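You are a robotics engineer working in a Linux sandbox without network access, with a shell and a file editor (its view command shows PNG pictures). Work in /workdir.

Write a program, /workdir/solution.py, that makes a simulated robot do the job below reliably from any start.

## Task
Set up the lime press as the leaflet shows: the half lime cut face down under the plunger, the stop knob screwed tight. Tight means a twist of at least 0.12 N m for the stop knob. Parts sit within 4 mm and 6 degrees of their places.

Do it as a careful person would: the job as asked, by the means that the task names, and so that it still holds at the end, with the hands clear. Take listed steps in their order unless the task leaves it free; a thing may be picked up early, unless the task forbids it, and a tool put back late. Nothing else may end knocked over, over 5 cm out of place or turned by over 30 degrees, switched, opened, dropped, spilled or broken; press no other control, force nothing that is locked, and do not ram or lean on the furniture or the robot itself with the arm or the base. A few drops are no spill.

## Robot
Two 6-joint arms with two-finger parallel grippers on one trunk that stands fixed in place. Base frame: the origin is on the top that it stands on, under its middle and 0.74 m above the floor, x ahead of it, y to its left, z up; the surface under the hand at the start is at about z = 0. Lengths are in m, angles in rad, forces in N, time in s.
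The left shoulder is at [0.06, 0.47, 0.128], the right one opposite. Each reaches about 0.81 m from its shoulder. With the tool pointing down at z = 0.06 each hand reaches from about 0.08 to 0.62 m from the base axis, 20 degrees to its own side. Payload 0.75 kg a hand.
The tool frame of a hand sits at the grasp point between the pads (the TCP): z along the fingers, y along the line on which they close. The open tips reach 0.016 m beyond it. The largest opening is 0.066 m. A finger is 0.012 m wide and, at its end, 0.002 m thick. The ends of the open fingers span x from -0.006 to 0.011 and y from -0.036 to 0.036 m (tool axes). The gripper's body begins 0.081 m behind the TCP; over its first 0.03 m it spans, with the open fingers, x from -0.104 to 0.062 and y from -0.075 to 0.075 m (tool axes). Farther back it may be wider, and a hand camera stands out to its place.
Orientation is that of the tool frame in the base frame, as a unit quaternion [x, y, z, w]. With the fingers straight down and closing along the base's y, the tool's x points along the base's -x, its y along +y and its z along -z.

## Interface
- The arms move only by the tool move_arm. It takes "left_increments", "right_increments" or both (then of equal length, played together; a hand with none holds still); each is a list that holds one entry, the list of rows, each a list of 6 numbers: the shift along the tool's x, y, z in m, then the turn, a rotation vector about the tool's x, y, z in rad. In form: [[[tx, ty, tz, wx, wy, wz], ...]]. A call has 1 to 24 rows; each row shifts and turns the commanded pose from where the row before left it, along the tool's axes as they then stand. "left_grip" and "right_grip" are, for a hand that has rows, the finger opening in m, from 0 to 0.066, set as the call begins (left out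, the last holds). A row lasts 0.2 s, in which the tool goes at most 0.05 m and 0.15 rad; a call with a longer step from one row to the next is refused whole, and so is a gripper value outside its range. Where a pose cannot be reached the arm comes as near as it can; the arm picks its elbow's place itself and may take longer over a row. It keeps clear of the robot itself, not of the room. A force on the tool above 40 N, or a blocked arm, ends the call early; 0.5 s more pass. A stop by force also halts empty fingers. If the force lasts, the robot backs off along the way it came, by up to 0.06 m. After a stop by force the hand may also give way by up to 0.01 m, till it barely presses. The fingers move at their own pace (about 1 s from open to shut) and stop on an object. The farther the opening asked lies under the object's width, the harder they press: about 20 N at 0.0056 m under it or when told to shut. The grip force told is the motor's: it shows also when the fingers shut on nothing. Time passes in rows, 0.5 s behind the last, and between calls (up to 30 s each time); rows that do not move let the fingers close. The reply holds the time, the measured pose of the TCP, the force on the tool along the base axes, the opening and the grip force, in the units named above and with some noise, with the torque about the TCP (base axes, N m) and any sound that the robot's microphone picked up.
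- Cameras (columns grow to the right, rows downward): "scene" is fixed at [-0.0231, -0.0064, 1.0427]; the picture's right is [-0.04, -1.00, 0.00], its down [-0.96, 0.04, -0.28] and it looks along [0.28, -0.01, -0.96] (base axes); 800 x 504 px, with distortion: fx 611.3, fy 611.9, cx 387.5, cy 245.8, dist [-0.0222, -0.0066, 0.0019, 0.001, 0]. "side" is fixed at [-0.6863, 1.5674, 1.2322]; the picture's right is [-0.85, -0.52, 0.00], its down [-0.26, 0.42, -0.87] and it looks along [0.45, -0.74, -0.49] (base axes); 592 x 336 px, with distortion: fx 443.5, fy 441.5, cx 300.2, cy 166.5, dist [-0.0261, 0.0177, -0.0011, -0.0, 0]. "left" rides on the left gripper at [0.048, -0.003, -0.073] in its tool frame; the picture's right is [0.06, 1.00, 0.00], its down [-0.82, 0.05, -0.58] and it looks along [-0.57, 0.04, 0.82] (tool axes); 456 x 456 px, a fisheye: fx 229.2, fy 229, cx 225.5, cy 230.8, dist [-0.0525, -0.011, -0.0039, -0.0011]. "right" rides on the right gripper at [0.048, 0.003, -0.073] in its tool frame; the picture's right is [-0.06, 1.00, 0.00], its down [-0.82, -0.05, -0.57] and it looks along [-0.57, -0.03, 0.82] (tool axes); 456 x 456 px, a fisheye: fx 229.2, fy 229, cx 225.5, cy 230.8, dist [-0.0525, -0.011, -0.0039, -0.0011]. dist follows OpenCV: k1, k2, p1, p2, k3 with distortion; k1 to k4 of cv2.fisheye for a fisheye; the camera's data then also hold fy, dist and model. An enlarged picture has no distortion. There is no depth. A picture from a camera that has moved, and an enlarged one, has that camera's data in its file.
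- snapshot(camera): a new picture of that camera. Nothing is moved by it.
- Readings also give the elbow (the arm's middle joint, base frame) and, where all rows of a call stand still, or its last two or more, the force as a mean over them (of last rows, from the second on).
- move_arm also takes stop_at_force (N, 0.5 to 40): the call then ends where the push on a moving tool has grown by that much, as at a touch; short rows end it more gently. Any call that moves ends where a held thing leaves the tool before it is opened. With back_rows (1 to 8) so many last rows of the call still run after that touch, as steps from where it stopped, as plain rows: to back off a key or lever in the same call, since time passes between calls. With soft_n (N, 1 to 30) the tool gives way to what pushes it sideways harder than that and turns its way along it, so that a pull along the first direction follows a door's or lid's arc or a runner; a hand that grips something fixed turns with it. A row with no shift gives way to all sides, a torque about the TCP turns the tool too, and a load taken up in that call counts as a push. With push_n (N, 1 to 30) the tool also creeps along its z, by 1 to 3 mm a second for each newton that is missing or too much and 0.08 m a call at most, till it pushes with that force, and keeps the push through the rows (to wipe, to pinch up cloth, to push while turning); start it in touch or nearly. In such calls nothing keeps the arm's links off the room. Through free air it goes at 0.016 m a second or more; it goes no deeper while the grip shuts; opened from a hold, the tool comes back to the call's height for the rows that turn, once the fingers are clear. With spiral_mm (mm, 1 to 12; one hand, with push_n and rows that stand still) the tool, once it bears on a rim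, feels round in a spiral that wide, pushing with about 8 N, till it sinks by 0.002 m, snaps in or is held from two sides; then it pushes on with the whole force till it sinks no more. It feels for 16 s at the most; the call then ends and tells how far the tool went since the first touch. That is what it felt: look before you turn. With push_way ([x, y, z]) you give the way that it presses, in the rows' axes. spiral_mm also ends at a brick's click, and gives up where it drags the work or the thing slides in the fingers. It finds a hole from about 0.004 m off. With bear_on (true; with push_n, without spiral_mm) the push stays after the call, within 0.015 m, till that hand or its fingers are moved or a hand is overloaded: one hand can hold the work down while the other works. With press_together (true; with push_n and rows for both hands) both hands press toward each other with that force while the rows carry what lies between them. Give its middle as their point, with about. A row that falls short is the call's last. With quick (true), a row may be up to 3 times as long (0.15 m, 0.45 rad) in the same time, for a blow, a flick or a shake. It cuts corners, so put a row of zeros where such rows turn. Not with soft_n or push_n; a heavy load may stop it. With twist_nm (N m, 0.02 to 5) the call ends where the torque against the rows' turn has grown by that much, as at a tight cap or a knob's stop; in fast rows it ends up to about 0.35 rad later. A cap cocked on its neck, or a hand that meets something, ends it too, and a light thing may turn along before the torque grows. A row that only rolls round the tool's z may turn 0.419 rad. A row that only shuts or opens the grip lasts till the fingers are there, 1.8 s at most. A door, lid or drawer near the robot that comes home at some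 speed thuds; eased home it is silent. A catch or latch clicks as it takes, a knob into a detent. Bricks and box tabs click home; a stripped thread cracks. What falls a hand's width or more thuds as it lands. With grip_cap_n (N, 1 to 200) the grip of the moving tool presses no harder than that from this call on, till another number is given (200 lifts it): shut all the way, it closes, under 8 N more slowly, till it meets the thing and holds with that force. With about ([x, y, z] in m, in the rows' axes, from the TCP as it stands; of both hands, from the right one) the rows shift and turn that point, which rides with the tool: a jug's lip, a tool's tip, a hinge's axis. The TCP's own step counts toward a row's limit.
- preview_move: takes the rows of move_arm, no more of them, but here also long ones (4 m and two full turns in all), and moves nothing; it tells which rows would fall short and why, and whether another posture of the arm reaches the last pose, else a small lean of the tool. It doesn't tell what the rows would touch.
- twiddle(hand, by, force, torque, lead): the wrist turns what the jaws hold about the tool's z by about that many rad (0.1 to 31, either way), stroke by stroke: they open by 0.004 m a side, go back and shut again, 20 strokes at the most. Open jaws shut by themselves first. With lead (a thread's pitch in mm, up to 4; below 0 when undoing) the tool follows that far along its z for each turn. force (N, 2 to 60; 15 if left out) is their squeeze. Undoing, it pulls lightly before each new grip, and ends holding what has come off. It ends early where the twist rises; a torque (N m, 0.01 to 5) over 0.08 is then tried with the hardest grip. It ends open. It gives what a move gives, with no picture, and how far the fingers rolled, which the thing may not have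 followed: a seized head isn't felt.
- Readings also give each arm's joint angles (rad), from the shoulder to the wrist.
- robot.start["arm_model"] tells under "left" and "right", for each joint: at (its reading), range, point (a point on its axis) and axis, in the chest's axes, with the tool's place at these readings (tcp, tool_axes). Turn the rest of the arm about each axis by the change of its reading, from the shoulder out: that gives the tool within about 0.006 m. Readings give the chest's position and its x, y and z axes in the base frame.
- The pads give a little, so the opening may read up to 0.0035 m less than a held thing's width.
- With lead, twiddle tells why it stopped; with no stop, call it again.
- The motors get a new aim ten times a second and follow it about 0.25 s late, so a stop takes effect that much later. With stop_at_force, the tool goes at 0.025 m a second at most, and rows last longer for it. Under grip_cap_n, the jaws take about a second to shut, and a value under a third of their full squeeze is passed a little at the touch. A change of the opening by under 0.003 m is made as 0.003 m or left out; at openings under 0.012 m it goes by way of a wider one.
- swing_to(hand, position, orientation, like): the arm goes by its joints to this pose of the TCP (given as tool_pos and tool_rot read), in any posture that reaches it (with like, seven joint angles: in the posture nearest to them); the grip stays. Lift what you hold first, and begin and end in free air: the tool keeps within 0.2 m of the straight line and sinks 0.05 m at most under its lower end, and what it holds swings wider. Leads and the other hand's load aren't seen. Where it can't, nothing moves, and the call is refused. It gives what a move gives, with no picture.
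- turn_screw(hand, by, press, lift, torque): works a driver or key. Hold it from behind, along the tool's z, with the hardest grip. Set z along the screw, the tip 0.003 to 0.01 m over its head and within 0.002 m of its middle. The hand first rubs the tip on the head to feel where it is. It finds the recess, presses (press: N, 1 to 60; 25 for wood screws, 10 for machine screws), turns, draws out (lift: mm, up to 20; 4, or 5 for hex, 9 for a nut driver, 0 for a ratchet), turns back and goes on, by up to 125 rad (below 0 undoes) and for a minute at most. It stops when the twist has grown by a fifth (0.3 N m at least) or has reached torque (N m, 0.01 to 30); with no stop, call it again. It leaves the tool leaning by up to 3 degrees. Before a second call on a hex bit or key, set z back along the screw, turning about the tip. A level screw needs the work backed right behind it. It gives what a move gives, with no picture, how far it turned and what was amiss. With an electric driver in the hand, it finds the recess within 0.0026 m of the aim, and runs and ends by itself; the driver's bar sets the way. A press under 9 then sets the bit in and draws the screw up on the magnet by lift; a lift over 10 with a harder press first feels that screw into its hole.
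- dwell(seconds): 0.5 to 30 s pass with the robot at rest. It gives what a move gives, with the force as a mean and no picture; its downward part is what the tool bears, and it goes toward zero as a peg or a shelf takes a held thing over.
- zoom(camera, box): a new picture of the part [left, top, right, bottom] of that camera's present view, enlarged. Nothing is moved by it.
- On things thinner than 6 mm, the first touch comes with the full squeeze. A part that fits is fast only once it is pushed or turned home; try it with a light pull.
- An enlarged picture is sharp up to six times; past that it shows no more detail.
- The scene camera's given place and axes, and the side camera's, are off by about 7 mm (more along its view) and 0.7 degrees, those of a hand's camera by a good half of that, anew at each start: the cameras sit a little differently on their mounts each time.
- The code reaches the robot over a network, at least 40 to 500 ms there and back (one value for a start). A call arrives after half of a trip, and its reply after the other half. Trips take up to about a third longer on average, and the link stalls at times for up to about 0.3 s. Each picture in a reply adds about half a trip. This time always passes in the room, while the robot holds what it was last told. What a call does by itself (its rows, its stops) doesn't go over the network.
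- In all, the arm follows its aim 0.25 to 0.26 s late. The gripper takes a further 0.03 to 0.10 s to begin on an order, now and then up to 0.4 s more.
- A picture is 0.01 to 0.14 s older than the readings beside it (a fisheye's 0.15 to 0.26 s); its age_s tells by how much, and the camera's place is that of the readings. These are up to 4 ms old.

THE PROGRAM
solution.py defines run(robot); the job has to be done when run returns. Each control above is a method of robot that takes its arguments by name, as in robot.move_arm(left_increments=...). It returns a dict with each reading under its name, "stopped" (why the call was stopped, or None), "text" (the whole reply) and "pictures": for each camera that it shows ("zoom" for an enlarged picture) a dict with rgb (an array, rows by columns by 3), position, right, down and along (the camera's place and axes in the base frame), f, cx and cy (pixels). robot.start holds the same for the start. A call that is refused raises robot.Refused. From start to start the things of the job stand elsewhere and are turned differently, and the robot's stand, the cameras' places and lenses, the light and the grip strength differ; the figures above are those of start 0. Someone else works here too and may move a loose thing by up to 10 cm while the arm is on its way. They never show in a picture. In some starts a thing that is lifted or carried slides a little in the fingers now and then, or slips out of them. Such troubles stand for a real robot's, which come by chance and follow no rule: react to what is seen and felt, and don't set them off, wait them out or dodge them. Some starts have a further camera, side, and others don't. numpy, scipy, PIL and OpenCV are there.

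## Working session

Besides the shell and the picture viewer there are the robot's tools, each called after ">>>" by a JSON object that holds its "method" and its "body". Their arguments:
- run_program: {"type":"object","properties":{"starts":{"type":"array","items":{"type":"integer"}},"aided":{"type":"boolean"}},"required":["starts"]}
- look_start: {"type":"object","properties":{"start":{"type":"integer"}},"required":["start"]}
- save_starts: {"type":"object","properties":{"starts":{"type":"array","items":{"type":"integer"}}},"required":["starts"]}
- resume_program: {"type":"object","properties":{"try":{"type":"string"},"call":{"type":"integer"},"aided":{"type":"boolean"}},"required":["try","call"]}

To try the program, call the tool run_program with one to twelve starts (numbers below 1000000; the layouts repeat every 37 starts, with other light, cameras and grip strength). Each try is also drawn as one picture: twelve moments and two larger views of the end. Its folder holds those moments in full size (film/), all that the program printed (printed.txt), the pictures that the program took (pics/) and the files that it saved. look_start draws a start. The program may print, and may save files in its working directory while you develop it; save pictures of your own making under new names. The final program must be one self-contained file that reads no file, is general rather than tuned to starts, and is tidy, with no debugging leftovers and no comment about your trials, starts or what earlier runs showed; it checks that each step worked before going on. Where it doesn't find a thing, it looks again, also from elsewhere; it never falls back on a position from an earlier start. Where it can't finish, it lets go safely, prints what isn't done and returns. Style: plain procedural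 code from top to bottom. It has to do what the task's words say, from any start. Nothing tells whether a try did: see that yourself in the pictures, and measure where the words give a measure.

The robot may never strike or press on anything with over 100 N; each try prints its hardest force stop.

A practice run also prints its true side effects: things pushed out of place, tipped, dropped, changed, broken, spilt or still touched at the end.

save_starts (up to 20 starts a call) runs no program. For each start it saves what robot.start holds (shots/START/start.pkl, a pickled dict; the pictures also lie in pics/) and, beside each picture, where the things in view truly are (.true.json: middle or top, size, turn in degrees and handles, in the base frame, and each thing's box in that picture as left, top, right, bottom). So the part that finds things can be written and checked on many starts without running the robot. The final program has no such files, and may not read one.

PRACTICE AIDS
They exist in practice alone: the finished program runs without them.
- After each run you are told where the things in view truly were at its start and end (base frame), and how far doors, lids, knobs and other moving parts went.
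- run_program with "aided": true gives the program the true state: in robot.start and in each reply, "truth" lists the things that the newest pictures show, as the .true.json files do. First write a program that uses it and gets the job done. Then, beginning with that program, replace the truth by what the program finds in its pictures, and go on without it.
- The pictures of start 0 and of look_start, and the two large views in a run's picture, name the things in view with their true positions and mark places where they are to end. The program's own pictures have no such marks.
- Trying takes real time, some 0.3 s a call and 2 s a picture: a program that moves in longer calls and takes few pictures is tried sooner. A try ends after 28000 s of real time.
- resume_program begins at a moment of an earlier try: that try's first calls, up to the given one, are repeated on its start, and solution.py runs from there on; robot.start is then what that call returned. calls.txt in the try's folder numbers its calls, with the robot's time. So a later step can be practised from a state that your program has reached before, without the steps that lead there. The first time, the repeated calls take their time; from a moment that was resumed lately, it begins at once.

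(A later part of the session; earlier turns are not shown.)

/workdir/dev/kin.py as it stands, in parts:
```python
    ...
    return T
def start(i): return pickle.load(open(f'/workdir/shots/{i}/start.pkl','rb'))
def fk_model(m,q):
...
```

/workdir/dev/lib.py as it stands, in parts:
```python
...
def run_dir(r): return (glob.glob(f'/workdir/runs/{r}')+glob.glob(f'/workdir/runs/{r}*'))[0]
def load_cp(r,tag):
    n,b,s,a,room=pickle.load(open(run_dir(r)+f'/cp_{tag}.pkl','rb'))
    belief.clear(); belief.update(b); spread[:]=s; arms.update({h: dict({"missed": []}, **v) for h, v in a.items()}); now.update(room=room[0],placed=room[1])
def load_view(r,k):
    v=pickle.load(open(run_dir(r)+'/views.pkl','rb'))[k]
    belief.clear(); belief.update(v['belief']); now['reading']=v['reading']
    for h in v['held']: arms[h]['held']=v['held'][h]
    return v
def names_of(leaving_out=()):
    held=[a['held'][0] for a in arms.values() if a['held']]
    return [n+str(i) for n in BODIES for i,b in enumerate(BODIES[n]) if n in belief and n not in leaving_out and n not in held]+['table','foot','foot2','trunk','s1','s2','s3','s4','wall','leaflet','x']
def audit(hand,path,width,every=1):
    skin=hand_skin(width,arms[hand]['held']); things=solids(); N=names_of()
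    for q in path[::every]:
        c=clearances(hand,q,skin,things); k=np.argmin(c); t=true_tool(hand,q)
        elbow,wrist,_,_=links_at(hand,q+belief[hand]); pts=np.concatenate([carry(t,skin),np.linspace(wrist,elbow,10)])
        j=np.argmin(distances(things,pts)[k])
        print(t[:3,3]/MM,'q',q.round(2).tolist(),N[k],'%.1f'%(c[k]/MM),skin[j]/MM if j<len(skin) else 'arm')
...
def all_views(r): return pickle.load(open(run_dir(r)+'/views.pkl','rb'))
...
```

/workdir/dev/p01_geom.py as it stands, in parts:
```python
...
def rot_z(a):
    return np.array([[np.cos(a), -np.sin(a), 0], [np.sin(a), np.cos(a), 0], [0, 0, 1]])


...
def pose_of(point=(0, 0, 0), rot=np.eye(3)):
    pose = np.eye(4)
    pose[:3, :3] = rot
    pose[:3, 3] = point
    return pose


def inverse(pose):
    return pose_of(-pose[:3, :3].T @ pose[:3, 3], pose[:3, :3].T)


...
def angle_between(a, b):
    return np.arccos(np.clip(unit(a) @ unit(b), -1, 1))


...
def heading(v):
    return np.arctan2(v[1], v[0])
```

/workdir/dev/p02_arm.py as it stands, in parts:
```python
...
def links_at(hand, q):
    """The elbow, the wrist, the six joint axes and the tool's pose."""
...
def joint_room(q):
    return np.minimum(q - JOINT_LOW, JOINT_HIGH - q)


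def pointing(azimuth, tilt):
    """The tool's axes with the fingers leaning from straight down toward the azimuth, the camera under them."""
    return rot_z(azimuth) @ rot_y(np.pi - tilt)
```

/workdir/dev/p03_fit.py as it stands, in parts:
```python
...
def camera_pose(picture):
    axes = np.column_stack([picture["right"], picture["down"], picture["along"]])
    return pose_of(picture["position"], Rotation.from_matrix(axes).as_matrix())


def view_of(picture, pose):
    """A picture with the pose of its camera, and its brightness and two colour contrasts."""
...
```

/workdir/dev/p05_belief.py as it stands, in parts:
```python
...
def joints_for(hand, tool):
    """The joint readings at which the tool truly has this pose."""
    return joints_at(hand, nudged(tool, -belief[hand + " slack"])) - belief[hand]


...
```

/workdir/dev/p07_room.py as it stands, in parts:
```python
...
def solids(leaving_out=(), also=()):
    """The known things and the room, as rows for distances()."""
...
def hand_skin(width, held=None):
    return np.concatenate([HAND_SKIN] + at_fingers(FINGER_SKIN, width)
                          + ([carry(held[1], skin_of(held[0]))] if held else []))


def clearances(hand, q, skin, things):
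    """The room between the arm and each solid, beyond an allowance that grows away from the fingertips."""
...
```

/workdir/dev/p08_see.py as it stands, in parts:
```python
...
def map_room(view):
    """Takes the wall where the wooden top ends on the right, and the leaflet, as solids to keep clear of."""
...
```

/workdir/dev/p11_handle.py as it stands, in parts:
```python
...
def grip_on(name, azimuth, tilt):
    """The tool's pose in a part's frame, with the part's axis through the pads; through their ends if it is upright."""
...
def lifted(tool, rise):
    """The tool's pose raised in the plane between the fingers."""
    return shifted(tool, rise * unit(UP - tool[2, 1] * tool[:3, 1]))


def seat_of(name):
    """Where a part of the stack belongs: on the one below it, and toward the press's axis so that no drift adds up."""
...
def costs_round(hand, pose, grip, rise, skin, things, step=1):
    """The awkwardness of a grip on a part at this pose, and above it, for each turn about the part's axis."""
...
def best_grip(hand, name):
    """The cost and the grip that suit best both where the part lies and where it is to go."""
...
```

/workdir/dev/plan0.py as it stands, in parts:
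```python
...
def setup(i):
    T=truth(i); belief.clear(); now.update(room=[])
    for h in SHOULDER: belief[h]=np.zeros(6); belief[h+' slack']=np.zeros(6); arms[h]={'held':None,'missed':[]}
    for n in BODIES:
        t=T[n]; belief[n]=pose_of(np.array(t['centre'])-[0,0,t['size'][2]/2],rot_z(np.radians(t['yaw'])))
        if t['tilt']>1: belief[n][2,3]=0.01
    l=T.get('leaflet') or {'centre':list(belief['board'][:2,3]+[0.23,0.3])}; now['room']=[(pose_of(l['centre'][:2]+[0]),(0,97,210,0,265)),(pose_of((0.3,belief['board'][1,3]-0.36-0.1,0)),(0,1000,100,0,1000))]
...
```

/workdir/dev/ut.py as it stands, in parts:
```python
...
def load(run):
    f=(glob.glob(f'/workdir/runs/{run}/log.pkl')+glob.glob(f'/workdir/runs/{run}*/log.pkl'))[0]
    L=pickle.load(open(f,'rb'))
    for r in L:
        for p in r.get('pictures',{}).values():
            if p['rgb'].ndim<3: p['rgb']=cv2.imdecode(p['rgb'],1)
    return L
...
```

```bash
cd /workdir/dev; ls -la ../runs/075_start535; ./L 075_start535; cat x_debug.py
```

```text
total 40008
drwxr-xr-x   2 agent agent     4096 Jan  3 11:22 .
drwxr-xr-x 216 agent agent    12288 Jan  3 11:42 ..
-rw-r--r--   1 agent agent    13739 Jan  1  1970 calls.txt
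-rw-r--r--   1 agent agent    51868 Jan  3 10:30 cp_bar.pkl
-rw-r--r--   1 agent agent    51782 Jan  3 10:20 cp_collar.pkl
-rw-r--r--   1 agent agent    51779 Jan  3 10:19 cp_glass.pkl
-rw-r--r--   1 agent agent    51871 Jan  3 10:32 cp_knob.pkl
-rw-r--r--   1 agent agent    51866 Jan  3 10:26 cp_lime.pkl
-rw-r--r--   1 agent agent    51866 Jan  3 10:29 cp_lime2.pkl
-rw-r--r--   1 agent agent    51873 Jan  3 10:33 cp_screw.pkl
-rw-r--r--   1 agent agent    51785 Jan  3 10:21 cp_strainer.pkl
-rw-r--r--   1 agent agent    51864 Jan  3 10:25 cp_strainer2.pkl
-rw-r--r--   1 agent agent    56435 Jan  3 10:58 debug.txt
-rw-r--r--   1 agent agent  1597164 Jan  1  1970 film.png
-rw-r--r--   1 agent agent   646945 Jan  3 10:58 moves.pkl
-rw-r--r--   1 agent agent        0 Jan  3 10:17 printed.txt
-rw-r--r--   1 agent agent    92207 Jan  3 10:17 solution.py
-rw-r--r--   1 agent agent 38059523 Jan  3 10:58 views.pkl
  83.2 CHECKPOINT glass 31
 147.4 c54 is_seated glass True miss [ 0.3 -0.1  0.3] tilt 0.5 
 147.4 CHECKPOINT collar 54
 147.4 c54 is_seated collar False miss [  -2.6 -170.   -60.8] tilt 0.0 
 207.6 c78 is_seated collar True miss [0.2 0.2 0.1] tilt 0.7 
 207.6 CHECKPOINT strainer 78
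 260.3 c94 travel False miss [-42.5   4.3 -15.1] [-2.2  0.4  4.3] at [215.8  57.5 146.1] F [13.8, 14.2, 17.1] 
 308.9 c105 set_in_place strainer False  (11s)
 388.7 c120 is_seated collar True miss [ 0.7  0.2 -0.1] tilt 0.5 
 461.3 CHECKPOINT strainer2 136
 519.5 c158 is_seated strainer True miss [ 0.4 -0.2 -0.6] tilt 0.3 
 519.5 CHECKPOINT lime 158
 539.6 c165 pick lime False  (4s)
 539.6 c165 set_in_place lime False  (4s)
 648.7 c185 is_seated strainer True miss [ 0.7  0.  -0.2] tilt 0.3 
 729.0 CHECKPOINT lime2 203
 800.1 c231 is_seated lime True miss [0.8 0.8 1.3] tilt 0.7 
 800.1 CHECKPOINT bar 231
 901.4 c264 is_seated bar True miss [-0.3 -0.5 -0.5] tilt 0.3 
 901.4 CHECKPOINT knob 264
 960.4 c295 is_seated knob True miss [-0.3 -0.3 -0.5] tilt 0.1 
 960.4 CHECKPOINT screw 295
 960.4 c295 screwing_plan  left 0 
1053.5 c314 screwing_plan  left 0 
1075.2 c320 screwing_plan  left 0 
1079.6 c323 screwing_plan  left 0 
1143.1 c349 screwing_plan  left 0 
1152.8 c354 screwing_plan  left 0 
1214.5 c380 screwing_plan  left 0 
1221.7 c384 screwing_plan  left 0 
1286.5 c410 screwing_plan  left 0 
1296.4 c415 screwing_plan  left 0 
1366.7 c444 screwing_plan  left 0 
1377.0 c449 screwing_plan  left 0 
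1441.8 c476 screwing_plan  left 0 
1449.2 c480 screwing_plan  left 0 
1510.5 c506 screwing_plan  left 0 
1520.6 c511 screwing_plan  left 0 
1590.0 c540 screwing_plan  left 0 
1600.3 c545 screwing_plan  left 0 
1625.2 STOPPED move_arm stopped in row 5 (left hand): the torque grew by the amount asked
1694.6 c609 wring left  0.450 q5 -0.85 lag 0.068 tool [171.5   1.4 200.2] 
1694.6 STOPPED short left  row 1 (row 1: the arm can't take that pose from this posture; short by 0.0 m and 0.052 rad)
1704.7 c615 screwing_plan  left 0 
1714.3 c620 screwing_plan  left 0 
1755.0 c645 wring left  0.417 q5 -2.59 lag 0.053 tool [171.3   3.7 203.7] 
import pickle, time as _time, traceback
np.set_printoptions(precision=1, suppress=True, linewidth=200)
DBG = {"n": 0, "truth": {}, "log": [], "views": [], "depth": 0}
def say(*a):
    DBG["log"].append("%6.1f " % now["reading"]["time"] + " ".join(str(x) for x in a))
def _truth(name):
    t = DBG["truth"].get(name)
    return None if t is None else np.array(t["centre"])
class Spy:
    def __init__(self, robot):
        self.robot, self.start, self.Refused = robot, robot.start, robot.Refused
    def __getattr__(self, call):
        def go(**kw):
            DBG["n"] += 1
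            try:
                r = getattr(self.robot, call)(**kw)
            except self.Refused as e:
                say("REFUSED", call, e); raise
            for t in r.get("truth") or []: DBG["truth"][t["name"].split()[-1]] = t
            if r.get("stopped"): say("STOPPED", call, r["stopped"])
            for k in r:
                if "out of reach" in k: say("STOPPED short", k[:5], r[k][-110:])
            if call in ("twiddle",) or "sound" in r: say("TEXT", call, {k: v for k, v in r.items() if k not in now["reading"] or k == "sound"}, r["text"][:300])
            return r
        return go
_fit = fit
def fit(views, shape, expected, doubt, tries=0):
    pose, share, info = _fit(views, shape, expected, doubt, tries)
    name = next((n for n, s in SHAPES.items() if s is shape), "other")
    v = views[0]
    if "camera" in v and not DBG["depth"]:
        g = gap(pose, expected); k = len(DBG["views"])
        tr = _truth(name); extra = ""
        if tr is not None:
            t = DBG["truth"][name]
            extra = "| vs truth %s tilt %.1f/%.1f" % ((carry(pose, [0, 0, t["size"][2] / 2]) - tr) / MM, angle_between(pose[:3, 2], UP) / DEG, t["tilt"])
        px = trace(v, shape, pose)[0]
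        say("#%d c%d fit %s %s share %.2f n %d step %s %s" % (k, DBG["n"], v["camera"], name, share, len(px), g[:3] / MM, g[3:] / DEG), extra)
        if "png" not in v: v["png"] = cv2.imencode(".png", v["rgb"])[1]; v["mask"] = cv2.imencode(".png", v["open"])[1]
        DBG["views"].append(dict({a: b for a, b in v.items() if a not in ("tones", "open", "rgb", "blockers")}, name=name, expected=expected, doubt=doubt,
            found=pose, share=share, px=px, tries=tries, belief={n: b.copy() for n, b in belief.items()}, truth=dict(DBG["truth"]),
            held={h: a.get("held") for h, a in arms.items()}, tool={h: true_tool(h) for h in arms}, reading={a: b for a, b in now["reading"].items() if a not in ("pictures", "truth")}))
    return pose, share, info
_make_out = make_out
def make_out(view, name, spot):
    global look
    _look = look
    def look(*a):
        DBG["depth"] = 0
        return _look(*a)
    DBG["depth"] = 1
    try:
        return _make_out(view, name, spot)
    finally:
        look = _look; DBG["depth"] = 0
_send = send
def send(hand, commands, **options):
    rec = dict(hand=hand, c0=arms[hand]["command"].copy(), q0=joints(hand), commands=np.array(commands), trim=arms[hand]["trim"].copy(), options=options, held=arms[hand]["held"] and arms[hand]["held"][0], n=DBG["n"])
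    r = _send(hand, commands, **options)
    rec.update(q1=joints(hand), raw=now["reading"][hand + "_joint angles"], rot=now["reading"][hand + "_tool_rot"], pos=now["reading"][hand + "_tool_pos"], W=np.r_[now["reading"][hand + "_force"], now["reading"][hand + "_ft_torque"]], ok=r, aim=DBG.pop("aim", None))
    DBG.setdefault("moves", []).append(rec)
    return r
_follow = follow
def follow(hand, path, touching=False, **options):
    DBG["aim"] = (np.array(path), touching)
    return _follow(hand, path, touching, **options)
def _wrap(fname):
    f = globals()[fname]
    def g(*a, **k):
        t0 = _time.process_time(); r = f(*a, **k)
        words = [x for x in a if isinstance(x, str)]
        extra = ""
        if fname in ("settle", "glide", "travel"):
            m = gap(a[1], true_tool(a[0])); extra = "miss %s %s at %s F %s" % (m[:3] / MM, m[3:] / DEG, true_tool(a[0])[:3, 3] / MM, now["reading"][a[0] + "_force"])
        if fname == "set_fingers": extra = "%.1f -> %.1f F %.1f" % (a[1] / MM, opening(a[0]) / MM, now["reading"][a[0] + "_gripper_force"])
        if fname in ("study", "make_out") and r:
            n = words[0]; extra = "tilt %.0f / %s" % (angle_between(belief[n][:3, 2], UP) / DEG, DBG["truth"].get(n, {}).get("tilt"))
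        if fname == "lower": extra = "miss %s at %s" % (gap(a[1], true_tool(a[0]))[:3] / MM, true_tool(a[0])[:3, 3] / MM)
        if fname == "best_grip" and r[1] is not None: extra = "cost %.2f tilt %.0f az %.0f" % (r[0], angle_between(r[1][:3, 2], -UP) / DEG, heading((belief[a[1]] @ r[1])[:3, 1]) / DEG - 90)
        if fname == "look_at_held" and r:
            G = inverse(arms[a[1]]["held"][1]); extra = "tip in part %s tilt %.1f roll %.1f" % (carry(G, [0, 0, 0.015]) / MM, angle_between(G[:3, 2], -UP) / DEG, np.arcsin(G[2, 1]) / DEG)
        if fname == "calibrate": extra = "offsets %s" % (belief[a[0]] / DEG)
        if fname == "is_seated": extra = "miss %s tilt %.1f" % ((belief[a[0]][:3, 3] - seat_of(a[0])[:3, 3]) / MM, angle_between(belief[a[0]][:3, 2], UP) / DEG)
        if fname in ("wring", "twist"): extra = "%.3f q5 %.2f lag %.3f tool %s" % (r, joints(a[0])[5], arms[a[0]]["command"][5] - joints(a[0])[5], true_tool(a[0])[:3, 3] / MM)
        if fname == "screwing_plan": extra = "%s %.0f" % (r[0], r[1] / DEG)
        if fname == "grip_knob": extra = "bottom %.1f base %s %.1f" % (belief["knob"][2, 3] / MM, belief["base"][:2, 3] / MM, heading(belief["base"][:3, 0]) / DEG)
        say("c%d" % DBG["n"], fname, *words, r if isinstance(r, (bool, np.bool_)) else "", extra, "(%.0fs)" % (_time.process_time() - t0) if _time.process_time() - t0 > 3 else "")
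        return r
    globals()[fname] = g
for _f in "settle glide travel set_fingers best_grip look_at_held calibrate is_seated pick bring find face_threaded_post set_in_place take_stock start_on_thread see_in_place grip_knob leave_knob wring twist screwing_plan put_down tighten anchor let_go study relocate make_out best_rest_ lower centre_lime".split():
    if _f in globals(): _wrap(_f)
_job = globals().get("job") or run
def run(robot):
    try:
        _job(Spy(robot))
    except Exception:
        print(traceback.format_exc()[-400:]); say(traceback.format_exc())
    open("debug.txt", "w").write("\n".join(DBG["log"]) + "\n")
    pickle.dump(DBG["views"], open("views.pkl", "wb")); pickle.dump(DBG.get("moves"), open("moves.pkl", "wb"))
def checkpoint(tag):
    k = DBG.setdefault("tags", {}); k[tag] = k.get(tag, 0) + 1; tag += str(k[tag]) if k[tag] > 1 else ""
    pickle.dump((DBG["n"] + DBG.get("base", 0), belief, spread, arms, (now["room"], now["placed"])), open("cp_%s.pkl" % tag, "wb"))
    say("CHECKPOINT", tag, DBG["n"] + DBG.get("base", 0))
def restore(robot, blob):
    import base64
    n, b, s, a, room = pickle.loads(base64.b64decode(blob))
    belief.update(b); spread[:] = s; arms.update({h: dict({"missed": []}, **v) for h, v in a.items()}); DBG["base"] = n
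    now.update(robot=robot, reading=robot.start if "time" in robot.start else robot.dwell(seconds=0.5), room=room[0], placed=room[1])
def assemble():
    for name in STACK[len(now["placed"]) + 1:]:
        checkpoint(name)
        if not (name in belief and set_in_place(name)):
            return False
        now["placed"].append(name)
    checkpoint("screw")
    return True
```

```bash
cd /workdir/dev; ./L 075_start535 205 310; echo; ./L 075_start535 519 545; cat > /tmp/a.py <<'E'
exec(open('/workdir/dev/lib.py').read())
M=pickle.load(open(run_dir('075_start535')+'/moves.pkl','rb'))
load_cp('075_start535','strainer')
V=all_views('075_start535')
for m in M:
    if 88<=m['n']<=96:
        print(m['n'],m['held'],m['ok'],len(m['commands']),'q0',m['q0'].round(2).tolist(),'q1',m['q1'].round(2).tolist(),'cmd',m['commands'][-1].round(2).tolist() if len(m['commands']) else None,m['W'])
E
PYTHONPATH=. python3 /tmp/a.py
```

```text
 207.6 c77 let_go 
 207.6 #45 c78 fit base share 0.79 n 377 step [-0.4 -0.5 0.3] [-0.1 0.1 -0. ] | vs truth [8. 1.8 -0.2] tilt 0.2/0.0
 207.6 #46 c78 fit collar share 0.77 n 342 step [0.2 0.2 0.1] [-0.7 0.1 -0. ] | vs truth [7.3 2.2 -0.1] tilt 0.7/0.0
 207.6 c78 see_in_place collar True 
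 207.6 c78 is_seated collar True miss [0.2 0.2 0.1] tilt 0.7 
 207.6 c78 set_in_place collar True (5s)
 207.6 CHECKPOINT strainer 78
 207.6 c78 is_seated strainer False miss [-31.3 -339. -75.7] tilt 0.1 
 210.4 c79 set_fingers 78.0 -> 65.9 F 0.1 
 210.4 c79 best_grip strainer cost 7.04 tilt 45 az -72 
 227.3 c82 travel True miss [-0.8 -1.6 -2. ] [-0.4 -0.3 -0.1] at [143.3 -263.7 71.1] F [2.3, 7.7, -1.9] 
 227.3 #48 c83 fit strainer share 0.88 n 241 step [0.2 3.5 0.6] [0.9 0.5 0.1] | vs truth [11.1 3.4 0.6] tilt 1.0/0.0
 227.3 c83 best_grip strainer cost 6.91 tilt 45 az -72 
 230.5 c84 travel True miss [0.9 -0.4 -0.3] [-0.4 -0. -0.2] at [142.2 -262.6 69.4] F [-0.5, -6.0, 1.0] 
 230.5 #50 c85 fit strainer share 0.87 n 240 step [-0.5 0.2 0.4] [0.3 0.1 0. ] | vs truth [10.9 2.4 0.4] tilt 0.4/0.0
 230.5 c85 settle True miss [0.5 -0.6 -0.1] [-0.3 0. -0.2] at [142.2 -262.7 69.2] F [-0.5, -6.0, 1.0] 
 235.2 c87 settle True miss [0.1 -0.5 1.1] [-0.4 -0.1 -0.2] at [142.7 -262.8 33. ] F [0.8, 1.5, 4.3] 
 239.4 c89 set_fingers 0.0 -> 57.2 F 7.6 
 242.1 #51 c91 fit strainer share 0.67 n 237 step [-0.7 2.2 0.6] [0.9 0.3 0.1] | vs truth [10.5 3.1 0.4] tilt 0.8/0.0
 242.1 c91 look_at_held True tip in part [1.5 -4.8 11.8] tilt 45.6 roll -0.0 
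 242.1 c91 pick strainer True 
 260.3 c94 travel False miss [-42.5 4.3 -15.1] [-2.2 0.4 4.3] at [215.8 57.5 146.1] F [13.8, 14.2, 17.1] 
 260.3 c94 bring strainer 
 261.9 c95 anchor 
 299.8 c101 travel True miss [-0.1 2.5 2.5] [0.3 -0.2 0.2] at [395.5 -174.2 54.8] F [-11.5, -5.8, 1.1] (7s)
 299.8 #52 c102 fit strainer share 0.63 n 237 step [-0.1 0.2 -0. ] [0.5 0.4 0. ] | vs truth [11. 4.5 1.5] tilt 0.6/2.0
 299.8 #53 c102 fit strainer share 0.64 n 236 step [-0. 0.2 -0. ] [0.4 0.4 0. ] | vs truth [11.1 4.5 1.6] tilt 0.6/2.0
 299.8 c102 look_at_held True tip in part [1.6 -4.8 11.8] tilt 45.1 roll 0.3 
 304.3 c103 lower True miss [1.1 -1.1 -1. ] at [394.3 -170.6 23.3] 
 306.2 c104 set_fingers 66.0 -> 65.7 F 0.4 
 308.9 c105 let_go 
 308.9 c105 put_down (7s)
 308.9 c105 set_in_place strainer False (11s)

 519.5 c157 let_go 
 519.5 #75 c158 fit base share 0.84 n 328 step [-0.4 -0.5 0.3] [-0.1 -0. -0.1] | vs truth [7.8 1.9 -0.3] tilt 0.1/0.0
 519.5 #76 c158 fit strainer share 0.88 n 209 step [0.4 -0.1 -0.7] [-0.2 -0.3 0.1] | vs truth [7.6 2.1 -0.5] tilt 0.3/0.0
 519.5 c158 see_in_place strainer True 
 519.5 c158 is_seated strainer True miss [0.4 -0.2 -0.6] tilt 0.3 
 519.5 c158 set_in_place strainer True (7s)
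 519.5 CHECKPOINT lime 158
 519.5 c158 is_seated lime False miss [135.1 -64.2 -98.9] tilt 0.0 
 522.1 c159 set_fingers 65.0 -> 65.9 F 0.1 
 522.1 c159 best_grip lime cost 4.09 tilt 0 az -162 
 533.9 c161 travel True miss [-0.9 -0.4 1. ] [0.2 0.2 0.3] at [313.2 2.2 108.5] F [8.9, 16.3, 2.2] 
 533.9 #78 c162 fit lime share 0.96 n 38 step [-1.9 0.7 -0.2] [-0.1 -0. 0. ] | vs truth [8.3 3.4 -0.7] tilt 0.1/0.0
 533.9 #79 c163 fit lime share 0.90 n 137 step [0.1 -0.5 1.3] [-0.6 0.6 -0. ] | vs truth [8.7 3.1 0.8] tilt 0.8/0.0
 533.9 c163 best_grip lime cost 3.92 tilt 0 az -162 
 539.6 c164 travel True miss [2.3 -1.7 0.1] [-0. -0.1 -0.3] at [308.1 3.7 54.4] F [0.4, 2.3, 3.3] 
 539.6 #81 c165 fit lime share 0.07 n 53 step [1.4 -0.2 -0.1] [0. 0. 0.] | vs truth [-55.3 -50.3 -0.6] tilt 0.0/0.0
 539.6 c165 pick lime False (4s)
 539.6 c165 set_in_place lime False (4s)Traceback (most recent call last):
  File "/tmp/a.py", line 1, in <module>
    exec(open('/workdir/dev/lib.py').read())
    ~~~~^^^^^^^^^^^^^^^^^^^^^^^^^^^^^^^^^^^^
  File "<string>", line 2, in <module>
  File "<string>", line 7, in <module>
ModuleNotFoundError: No module named 'cv2'
```

View /workdir/runs/074_start535/film.png

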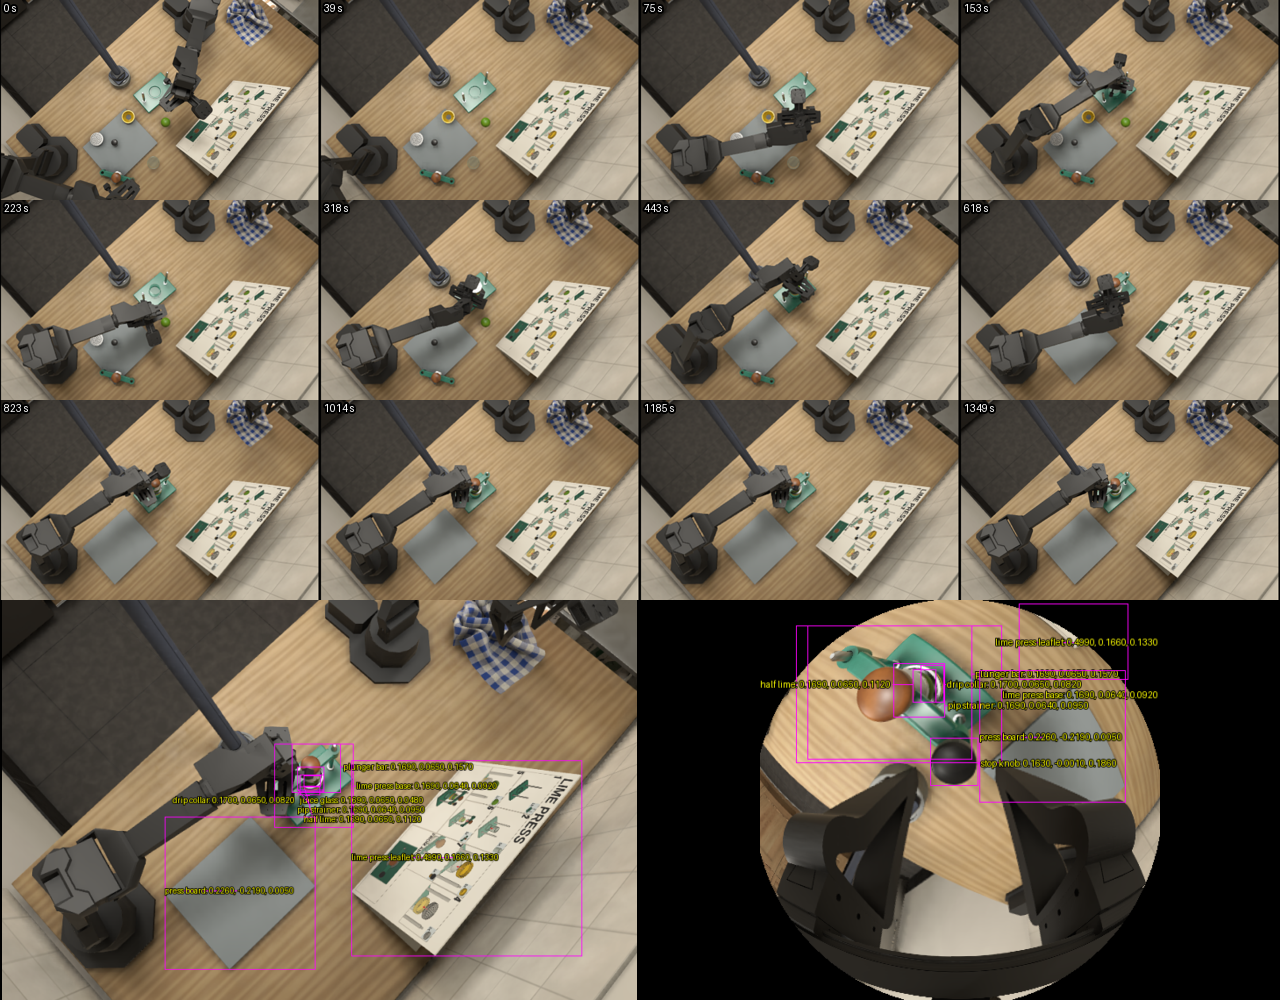

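```bash
cd /workdir/dev; echo $PYTHONPATH; cp /tmp/a.py a1.py; python3 a1.py
```

```text
88 None True 3 q0 [1.44, 0.28, 2.14, -0.28, 1.52, 2.82] q1 [1.44, 0.28, 2.14, -0.28, 1.52, 2.82] cmd [1.44, 0.29, 2.13, -0.28, 1.52, 2.83] [-0.1 -0.3  3.8  0.2 -0.   0. ]
89 strainer True 8 q0 [1.44, 0.28, 2.14, -0.28, 1.52, 2.82] q1 [1.44, 0.2, 2.11, -0.28, 1.63, 2.79] cmd [1.44, 0.18, 2.09, -0.28, 1.63, 2.79] [-0.7 -0.5 -5.3  0.2 -0.   0.1]
91 strainer False 70 q0 [1.44, 0.2, 2.11, -0.28, 1.63, 2.79] q1 [1.36, 0.26, 1.74, -0.65, 0.5, 0.86] cmd [1.45, 0.27, 1.76, -0.64, 0.51, 0.86] [13.8 14.2 17.1 -1.3  1.4  0.1]
95 strainer True 124 q0 [1.36, 0.26, 1.74, -0.65, 0.5, 0.86] q1 [0.47, 0.78, 1.16, 0.57, 1.85, -2.4] cmd [0.47, 0.78, 1.14, 0.58, 1.86, -2.4] [-11.5  -5.8   1.1   0.1  -0.1  -0.1]
```

```bash
cd /workdir/dev; cat > a1.py <<'E'
exec(open('/workdir/dev/lib.py').read())
M=pickle.load(open(run_dir('075_start535')+'/moves.pkl','rb'))
load_cp('075_start535','strainer')
v=load_view('075_start535',51)
m=[m for m in M if m['n']==91][0]
print(belief['right']/DEG)
for q in (m['q1'],m['commands'][-1]):
    e,w,ax,t=links_at('right',q+belief['right']); print(q.round(3).tolist(),'elbow',e/MM,'wrist',w/MM,'tool',t[:3,3]/MM)
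    audit('right',[q],0.058)
audit('right',list(m['aim'][0]),0.058,3)
import json
S=pickle.load(open(sorted(glob.glob('/workdir/shots/*/start.pkl'))[0],'rb'))
print(S['arm_model']['right'])
E
python3 a1.py
```

```text
[ 1.   0.2 -0.7 -1.1 -3.3  1.9]
[1.362, 0.259, 1.74, -0.649, 0.496, 0.857] elbow [  85.7 -337.2  402.3] wrist [137.8 -68.1 280.5] tool [215.8  57.5 146.1]
[215.8  57.4 145.8] q [1.36, 0.26, 1.74, -0.65, 0.5, 0.86] base3 -3.2 [ 21.    4.4 -79. ]
[1.446, 0.273, 1.759, -0.643, 0.507, 0.861] elbow [  74.9 -331.6  400.3] wrist [103.8 -63.2 269.4] tool [171.   62.3 129.3]
[171.   62.2 129. ] q [1.45, 0.27, 1.76, -0.64, 0.51, 0.86] base3 -7.4 [ 29. -29. -45.]
[ 150.5 -254.9   71.3] q [1.42, 0.21, 2.07, -0.29, 1.65, 2.77] wall 12.1 arm
[ 173.6 -231.8   85. ] q [1.37, 0.26, 1.95, -0.33, 1.71, 2.7] knob0 22.6 [16.3 27.9 16.3]
[ 196.8 -208.7   98.6] q [1.32, 0.31, 1.81, -0.36, 1.78, 2.64] base3 31.0 [  45.    45.  -197.5]
[ 219.9 -185.5  112.2] q [1.28, 0.37, 1.67, -0.39, 1.84, 2.57] base3 31.0 [  45.     6.4 -185. ]
[ 229.1 -173.4  114. ] q [1.27, 0.39, 1.61, -0.4, 1.84, 2.5] base3 31.2 [  45.     6.4 -172.5]
[ 233.5 -159.5  106.6] q [1.26, 0.38, 1.61, -0.38, 1.75, 2.34] base3 31.9 [  45.    19.3 -160. ]
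[ 237.7 -144.6  100.7] q [1.25, 0.38, 1.6, -0.36, 1.67, 2.19] base3 30.6 [  45.    19.3 -160. ]
[ 241.8 -128.9   96.3] q [1.25, 0.37, 1.6, -0.34, 1.59, 2.03] base3 27.1 [  45.    32.1 -147.5]
[ 245.8 -112.5   93.6] q [1.24, 0.37, 1.59, -0.32, 1.5, 1.88] base3 23.4 [  45.   45. -135.]
[249.8 -95.6  92.6] q [1.23, 0.36, 1.58, -0.31, 1.42, 1.72] base3 19.9 [  45.   45. -135.]
[253.9 -78.4  93.4] q [1.23, 0.35, 1.58, -0.29, 1.34, 1.57] base3 20.7 [  45.   45. -135.]
[257.9 -61.   96. ] q [1.22, 0.35, 1.57, -0.27, 1.25, 1.41] base3 21.9 [  34.    48.5 -106. ]
[262.  -43.7 100.4] q [1.21, 0.34, 1.57, -0.25, 1.17, 1.26] base3 19.4 [  34.    48.5 -106. ]
[266.2 -26.6 106.7] q [1.21, 0.34, 1.56, -0.24, 1.09, 1.1] base3 20.2 [  34.    57.4 -106. ]
[270.5  -9.8 114.8] q [1.2, 0.33, 1.56, -0.22, 1.0, 0.95] base3 23.0 [ 30.8  57.4 -99.2]
[274.9   6.3 124.8] q [1.19, 0.33, 1.55, -0.2, 0.92, 0.79] base3 26.6 [ 30.8  57.4 -99.2]
[279.3  21.7 136.4] q [1.19, 0.32, 1.54, -0.18, 0.84, 0.64] base3 30.9 [ 27.5  57.4 -92.5]
[283.9  36.2 149.7] q [1.18, 0.32, 1.54, -0.16, 0.75, 0.48] base3 35.4 [ 27.5  66.2 -92.5]
[288.6  49.6 164.6] q [1.17, 0.31, 1.53, -0.15, 0.67, 0.33] wall 34.2 arm
[293.3  61.8 181. ] q [1.17, 0.31, 1.53, -0.13, 0.59, 0.17] wall 32.5 arm
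[271.5  61.8 171.9] q [1.21, 0.29, 1.58, -0.21, 0.55, 0.28] wall 29.4 arm
[238.8  61.8 158.2] q [1.29, 0.27, 1.66, -0.34, 0.52, 0.46] base3 12.0 [ 23.  29. -72.]
[206.   61.8 144.6] q [1.36, 0.27, 1.72, -0.49, 0.5, 0.65] base3 -2.0 [ 21.    4.4 -79. ]
[173.3  61.8 131. ] q [1.44, 0.27, 1.76, -0.64, 0.5, 0.85] base3 -6.0 [  4.7 -29.  -72. ]
{'at': [0.66113, -0.07854, 0.0, 1.55107, 0.00297, 1.68337, 0.65764], 'range': [[-3.05433, 3.05433], [-1.81514, 1.22173], [0.0, 0.0], [0.03491, 3.10669], [-3.05433, 3.05433], [-1.8326, 2.19911], [-3.05433, 3.05433]], 'point': [[0.06, -0.47, -0.048], [0.06, -0.47, 0.0], [0.06, -0.47, 0.0], [0.0883, -0.448, 0.3038], [0.2454, -0.3258, 0.3234], [0.3239, -0.2647, 0.3332], [0.3226, -0.2654, 0.2285]], 'axis': [[0.0, 0.0, 1.0], [-0.614, 0.7893, 0.0], [0.0, 0.0, 0.0], [-0.614, 0.7893, 0.0], [0.7855, 0.611, 0.0982], [-0.6142, 0.7892, 0.003], [-0.013, -0.0063, -0.9999]], 'slides': [False, False, False, False, False, False, False], 'tcp': [0.3214, -0.266, 0.1335], 'tool_axes': [[-0.9999, -0.0029, 0.0122], [-0.003, 1.0, -0.0063], [-0.0122, -0.0063, -0.9999]]}
```

View /workdir/start0/pics/000_side.png

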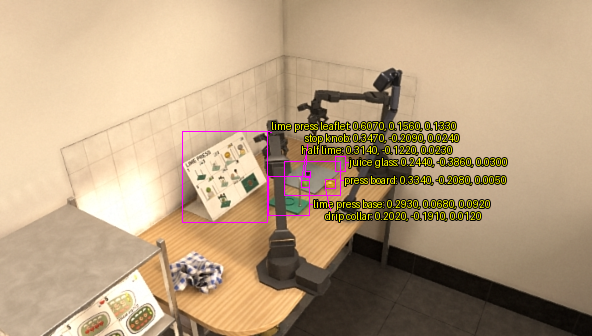

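```bash
cd /workdir/dev; cat > a2.py <<'E'
exec(open('/workdir/dev/lib.py').read())
load_cp('075_start535','strainer')
v=load_view('075_start535',48)
hand,name='right','strainer'
skin=hand_skin(0.066)
def explain(tools,things,N):
    post=[joints_for(hand,t) for t in tools]
    lim=np.min([joint_room(q) for q in post],axis=0); room=np.min([clearances(hand,q,skin,things) for q in post],axis=0)
    k=np.argsort(room)[:3]
    return 'lim j%d %.2f '%(np.argmin(lim),lim.min())+' '.join('%s %.0f'%(N[i],room[i]/MM) for i in k)
for tilt in np.arange(0,46,5)*DEG:
    grip=grip_on(name,0,tilt)
    c=costs_round(hand,belief[name],grip,HOVER,skin,solids())
    t=costs_round(hand,seat_of(name),grip,(SEATS[name][1]+16)*MM,skin,solids([name]))
    a=belief[name]@pose_of(rot=rot_z(AZIMUTHS[c.argmin()]))@grip; b=seat_of(name)@pose_of(rot=rot_z(AZIMUTHS[t.argmin()]))@grip
    print('%2.0f here %.1f az %4.0f %s| there %.1f az %4.0f %s'%(tilt/DEG,c.min(),heading(a[:3,1])/DEG-90,explain([a,lifted(a,HOVER)],solids(),names_of()),t.min(),heading(b[:3,1])/DEG-90,explain([b,lifted(b,0.023)],solids([name]),names_of([name]))))
print(belief['base'][:3,3]/MM, heading(belief['base'][:3,0])/DEG)
E
python3 a2.py
```

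```text
 0 here 1000000.1 az -108 lim j5 -0.07 wall -138 strainer0 3 board0 8| there 1.3 az  -58 lim j2 0.16 collar0 3 base2 16 glass0 17
 5 here 1000000.0 az -108 lim j5 -0.08 wall -121 strainer0 3 board0 7| there 1.2 az   56 lim j2 0.34 collar0 3 base3 13 glass0 17
10 here 1000000.0 az -102 lim j5 -0.01 wall -105 strainer0 3 board0 6| there 1.3 az   56 lim j2 0.49 collar0 3 base3 10 glass0 16
15 here 1000000.0 az -102 lim j5 -0.03 wall -87 strainer0 3 board0 6| there 1.6 az   62 lim j1 0.62 collar0 3 base3 5 glass0 15
20 here 1000000.0 az -102 lim j5 -0.04 wall -70 strainer0 3 board0 5| there 2.9 az   68 lim j0 0.63 base3 -2 collar0 3 glass0 15
25 here 559033.5 az  -96 lim j5 0.00 wall -53 strainer0 3 board0 5| there 3.1 az    8 lim j2 0.46 base3 -1 collar0 3 base2 5
30 here 9955.2 az  -90 lim j5 0.04 wall -37 strainer0 3 board0 5| there 3.0 az  -10 lim j2 0.20 base2 0 collar0 3 base3 5
35 here 113.1 az  -90 lim j5 0.03 wall -19 strainer0 3 board0 5| there 3.0 az -196 lim j2 0.26 base3 -1 collar0 3 base2 14
40 here 4.5 az  -90 lim j5 0.01 wall -1 strainer0 3 knob0 3| there 3.2 az -190 lim j2 0.10 collar0 2 leaflet 3 base3 3
45 here 2.1 az  -72 lim j5 0.12 strainer0 3 board0 5 wall 7| there 4.8 az   62 lim j4 0.17 base3 -5 collar0 3 glass0 14
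[176.   66.9  -0. ] -94.43909276463933
```

```bash
cd /workdir/dev; cat plan1.py; cat ut.py; ls ../shots | wc -l
```

```text
"""Offline walk through all travels of every layout."""
exec(open("plan0.py").read().split("GH=")[0])
np.set_printoptions(precision=1,suppress=True,linewidth=220)
import os
exec(open('lib.py').read()[open('lib.py').read().index('def names_of'):])
Q={}; WD={}
def joints(h): return Q[h]
def opening(h): return WD[h]
def go(h,goal,tag):
    t=time.time(); p=route(h,goal,0); tag+="" if p else "*"; p=p or route(h,goal,500); t=time.time()-t
    if p is None: res='%s:NONE'%tag
    else:
        skin=hand_skin(WD[h],arms[h]['held']); th=solids(); room=np.array([clearances(h,q,skin,th).min() for q in p])
        mid=room[4:-4].min()/MM if len(p)>10 else 99
        res='%s:%d/%.0f'%(tag,len(p),mid) if ("*" in tag or mid<8 or len(p)>90 or t>3) else ''
        if t>3: res+='(%.0fs)'%t
    if p is not None and os.environ.get('AUD')==tag: print(); audit(h,[q for q,r in zip(p,room) if r<0.012],WD[h])
    Q[h]=joints_for(h,goal); TT.append(t)
    if res: print(res,end=' ')
TT=[]
for i in map(int,sys.argv[1:]):
  for flip in ((0,) if os.environ.get('AUD') else (0,1)):
    setup(i); now['placed']=[]; print(i,flip,end=': ')
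    if flip: belief['base']=belief['base']@pose_of(rot=rot_z(np.pi))
    for h in SHOULDER:
        side=np.sign(SHOULDER[h][1]); Q[h]=joints_for(h,pose_of((0.3, 0.43 * side, 0.38), pointing(-15 * DEG * side, 12 * DEG))); WD[h]=0.066
        arms[h]['mount']=pose_of((0.048,0,-0.073))
    h='right'; P=true_tool(h)
    for side in (0,1,-1): go(h,lookout(h,belief["base"][:3, 3] + 0.06 * UP, 0.26 if side else 0.34, side),'cal')
    for n in STACK[1:]:
        WD[h]=min(66,GRIPS[n][1]+20)*MM
        cost,grip=best_grip(h,n)
        if cost>8: print('%s cost %.0f'%(n,cost),end=' ')
        above=[belief[n]@shifted(grip,r*UP) for r in np.linspace(0.09,HOVER,4)]
        go(h,roomiest(h,above),n+'1')
        go(h,above[-1],n+'2')
        arms[h]['held']=(n,inverse(grip)); WD[h]=GRIPS[n][1]*MM
        depth=SEATS[n][1]*MM; step=30 if n=='bar' else 1
        costs=costs_round(h,seat_of(n),grip,depth+10*MM,hand_skin(min(66,GRIPS[n][1]+9)*MM),solids(),step)
        seat=seat_of(n)@pose_of(rot=rot_z(AZIMUTHS[::step][np.argmin(costs)]))
        go(h,shifted(seat@grip,(depth+16*MM)*UP),n+'3')
        belief[n]=seat; arms[h]['held']=None; WD[h]=min(66,GRIPS[n][1]+9)*MM
        Q[h]=joints_for(h,shifted(seat@grip,HOVER*UP))
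        if joint_room(Q[h]).min()<-0.02: print(n,'letgo %.2f'%joint_room(Q[h]).min(),end=' ')
    hand,tilt=screwing_plan()
    if hand=='left':
        go('right',P,'park')
        for side in (0,1,-1): go(hand,lookout(hand,belief["base"][:3, 3] + 0.06 * UP, 0.26 if side else 0.34, side),'calL')
    WD[hand]=0.042; go(hand,shifted(screwing_pose(hand,tilt),25*MM*UP),'screw')
    print(hand,round(tilt/DEG),flush=True)
print('time',np.mean(TT),np.max(TT))
import pickle, cv2, numpy as np, glob
np.set_printoptions(precision=4, suppress=True, linewidth=200)
def load(run):
    f=(glob.glob(f'/workdir/runs/{run}/log.pkl')+glob.glob(f'/workdir/runs/{run}*/log.pkl'))[0]
    L=pickle.load(open(f,'rb'))
    for r in L:
        for p in r.get('pictures',{}).values():
            if p['rgb'].ndim<3: p['rgb']=cv2.imdecode(p['rgb'],1)
    return L
def pics(L):
    return {r['tag']:dict(list(r['pictures'].values())[0],rec=r) for r in L if r.get('pictures') and r['tag']!='start'}
def sheet(ims,cols,name='a',labels=None,scale=1):
    ims=[cv2.resize(i,None,fx=scale,fy=scale,interpolation=cv2.INTER_AREA if scale<1 else cv2.INTER_CUBIC) if scale!=1 else i for i in ims]
    h=max(i.shape[0] for i in ims); w=max(i.shape[1] for i in ims)
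    rows=-(-len(ims)//cols); out=np.zeros((rows*h,cols*w,3),np.uint8)
    for k,i in enumerate(ims):
        y,x=k//cols*h,k%cols*w; out[y:y+i.shape[0],x:x+i.shape[1]]=i[...,::-1]
        if labels: cv2.putText(out,str(labels[k]),(x+3,y+14),0,0.5,(255,0,255),1)
    cv2.imwrite(f'/workdir/pics/{name}.png',out)
def scatter(x,y,col,title='',size=(300,260)):
    im=np.full((size[1],size[0],3),255,np.uint8); x=np.asarray(x,float); y=np.asarray(y,float)
    x0,x1=min(x.min(),0),max(x.max(),0); y0,y1=min(y.min(),0),max(y.max(),0)
    X=lambda v:int(35+(v-x0)/(x1-x0+1e-9)*(size[0]-45)); Y=lambda v:int(size[1]-20-(v-y0)/(y1-y0+1e-9)*(size[1]-45))
    cv2.line(im,(X(x0),Y(0)),(X(x1),Y(0)),(180,180,180)); cv2.line(im,(X(0),Y(y0)),(X(0),Y(y1)),(180,180,180))
    for a,b,c in zip(x,y,col): cv2.circle(im,(X(a),Y(b)),2,(255,0,0) if c else (0,0,255),-1)
    for t,p in ((title,(60,12)),('%.1f'%y1,(0,Y(y1)+4)),('%.1f'%y0,(0,Y(y0))),('%.1f'%x0,(30,size[1]-4)),('%.1f'%x1,(size[0]-35,size[1]-4))): cv2.putText(im,t,p,0,0.4,(0,0,0))
    return im
103
```

```bash
cd /workdir/dev; cat plan0.py; ls ../shots | tr '\n' ' '; ls ../shots/17 ../shots/17/pics
```

```text
from ut import *
import time,sys
for f in sorted(glob.glob('/workdir/dev/p[0-9]*_*.py')): exec(open(f).read())
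from kin import truth
def setup(i):
    T=truth(i); belief.clear(); now.update(room=[])
    for h in SHOULDER: belief[h]=np.zeros(6); belief[h+' slack']=np.zeros(6); arms[h]={'held':None,'missed':[]}
    for n in BODIES:
        t=T[n]; belief[n]=pose_of(np.array(t['centre'])-[0,0,t['size'][2]/2],rot_z(np.radians(t['yaw'])))
        if t['tilt']>1: belief[n][2,3]=0.01
    l=T.get('leaflet') or {'centre':list(belief['board'][:2,3]+[0.23,0.3])}; now['room']=[(pose_of(l['centre'][:2]+[0]),(0,97,210,0,265)),(pose_of((0.3,belief['board'][1,3]-0.36-0.1,0)),(0,1000,100,0,1000))]
GH={'glass':42,'collar':9,'strainer':10,'lime':4.5,'bar':44,'knob':11}
W={'glass':52,'collar':58,'strainer':58,'lime':45,'bar':40,'knob':28}
SEAT={'glass':16.5,'collar':69.5,'strainer':84.3,'lime':100,'bar':122.5}
RISE={'glass':20,'collar':20,'strainer':20,'lime':20,'bar':70}
def grip(name,az,tilt):
    rot=pointing(az,tilt); return pose_of(GH[name]*MM*UP-rot@[0.007*np.sin(tilt),0,0.015],rot)
if __name__=='__main__':
  for i in range(37):
    setup(i); out=''
    for n in ('glass','lime','bar'):
        skin=hand_skin(min(66,W[n]+10)*MM); things=solids(list(GH))
        for h in ('right','left'):
            best=(1e9,)
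            for tilt in range(0,56,5):
                for az in range(0,360,6):
                    t=belief['base']@pose_of(SEAT[n]*MM*UP)@grip(n,az*DEG,tilt*DEG)
                    c=awkwardness(h,[t,shifted(t,RISE[n]*MM*UP)],skin,things)
                    if c<best[0]: best=(c,tilt,az)
            out+=' | %s %s %5.1f t%2d a%3d'%(n[0],h[0],min(best[0],999),best[1],best[2])
    print(i,out,flush=True)
0 1 10 11 12 13 14 15 16 17 18 19 2 20 200 201 202 203 204 205 206 207 208 209 21 210 211 212 213 214 215 216 217 218 219 22 220 221 222 223 224 225 226 227 228 229 23 230 231 232 233 234 235 236 237 238 239 24 240 241 242 243 244 245 246 247 248 249 25 250 251 252 253 254 255 256 257 258 259 26 27 28 29 3 30 31 32 33 34 35 36 4 474 5 502 517 518 526 535 6 7 8 9 ../shots/17:
pics
start.pkl

../shots/17/pics:
000_left.json
000_left.png
000_left.true.json
000_right.json
000_right.png
000_right.true.json
000_scene.json
000_scene.png
000_scene.true.json
000_side.json
000_side.png
000_side.true.json
```

```bash
cd /workdir/dev; cat > plan2.py <<'E'
"""Offline: predicted room at each pick and seat."""
exec(open("plan0.py").read().split("GH=")[0])
np.set_printoptions(precision=1,suppress=True,linewidth=220)
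exec(open('lib.py').read()[open('lib.py').read().index('def names_of'):])
Q={}; WD={}
def joints(h): return Q[h]
def opening(h): return WD[h]
def prepare(i):
    setup(i); now['placed']=[]
    S=pickle.load(open(f'/workdir/shots/{i}/start.pkl','rb')); p=S['pictures']['scene']
    leaf=now['room'][0]
    map_room(view_of(p,camera_pose(p))); now['room']=[now['room'][0],leaf]
    for h in SHOULDER:
        side=np.sign(SHOULDER[h][1]); Q[h]=joints_for(h,pose_of((0.3, 0.43 * side, 0.38), pointing(-15 * DEG * side, 12 * DEG))); WD[h]=0.066
        arms[h]['mount']=pose_of((0.048,0,-0.073))
def worst(h,tools,skin,out=()):
    post=[joints_for(h,t) for t in tools]; N=names_of(out)
    room=np.min([clearances(h,q,skin,solids(out)) for q in post],axis=0); k=np.argmin(room)
    return room[k]/MM,N[k]
if __name__=='__main__':
  for i in map(int,sys.argv[1:]):
    prepare(i); h='right'; out='%d (%d) wall %.0f:'%(i,i%37,(now['room'][0][0][1,3]+0.5)/MM)
    for n in STACK[1:]:
        cost,grip=best_grip(h,n)
        if grip is None: out+=' %s NOGRIP'%n; belief[n]=seat_of(n); continue
        t=belief[n]@grip; r,k=worst(h,[t,lifted(t,HOVER)],hand_skin(min(66,GRIPS[n][1]+20)*MM))
        if r<0.5: out+=' %s pick %.0f %s c%.0f;'%(n,r,k,cost)
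        arms[h]['held']=(n,inverse(grip)); depth=SEATS[n][1]*MM; step=30 if n=='bar' else 1; skin=hand_skin(min(66,GRIPS[n][1]+9)*MM)
        costs=costs_round(h,seat_of(n),grip,depth+12*MM,skin,solids(),step)
        seat=seat_of(n)@pose_of(rot=rot_z(AZIMUTHS[::step][np.argmin(costs)])); t=seat@grip
        r,k=worst(h,[t,lifted(t,depth+12*MM)],skin)
        if r<0.5 and not (n=='lime' and k=='strainer0'): out+=' %s seat %.0f %s c%.0f tilt %.0f;'%(n,r,k,costs.min(),angle_between(grip[:3,2],-UP)/DEG)
        belief[n]=seat; arms[h]['held']=None
    print(out,flush=True)
E
(OMP_NUM_THREADS=1 OPENBLAS_NUM_THREADS=1 python3 plan2.py $(seq 0 36) 474 502 517 518 526 535 > /tmp/p1.txt 2>&1 &  OMP_NUM_THREADS=1 OPENBLAS_NUM_THREADS=1 python3 plan2.py $(seq 200 244) > /tmp/p2.txt 2>&1; wait); grep -h ';' /tmp/p1.txt /tmp/p2.txt; wc -l /tmp/p1.txt /tmp/p2.txt
```

```text
6 (6) wall -486: lime pick -0 table c6;
23 (23) wall -582: lime pick -0 board0 c4;
26 (26) wall -716: strainer pick 0 s3 c6;
27 (27) wall -562: collar pick -3 s3 c11; lime pick -0 table c7;
28 (28) wall -626: lime pick -0 table c4;
30 (30) wall -586: lime pick -2 s3 c7;
474 (30) wall -570: lime pick -2 s3 c7;
535 (17) wall -440: strainer pick -17 wall c69; bar pick -8 wall c11;
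208 (23) wall -550: lime pick -0 board0 c4;
211 (26) wall -750: strainer pick 0 s3 c6;
212 (27) wall -558: collar pick -3 s3 c12; lime pick -0 table c7;
215 (30) wall -544: lime pick -2 s3 c8;
222 (0) wall -460: glass pick -35 wall c6186;
226 (4) wall -428: collar pick -45 wall c85318; strainer NOGRIP lime pick -44 wall c62724; bar pick -33 wall c3903; knob pick -15 wall c47;
228 (6) wall -532: lime pick -0 table c6;
240 (18) wall -388: glass NOGRIP bar pick -16 wall c312; bar seat -22 wall c271 tilt 45; knob pick -24 wall c443;
  43 /tmp/p1.txt
  45 /tmp/p2.txt
  88 total
```

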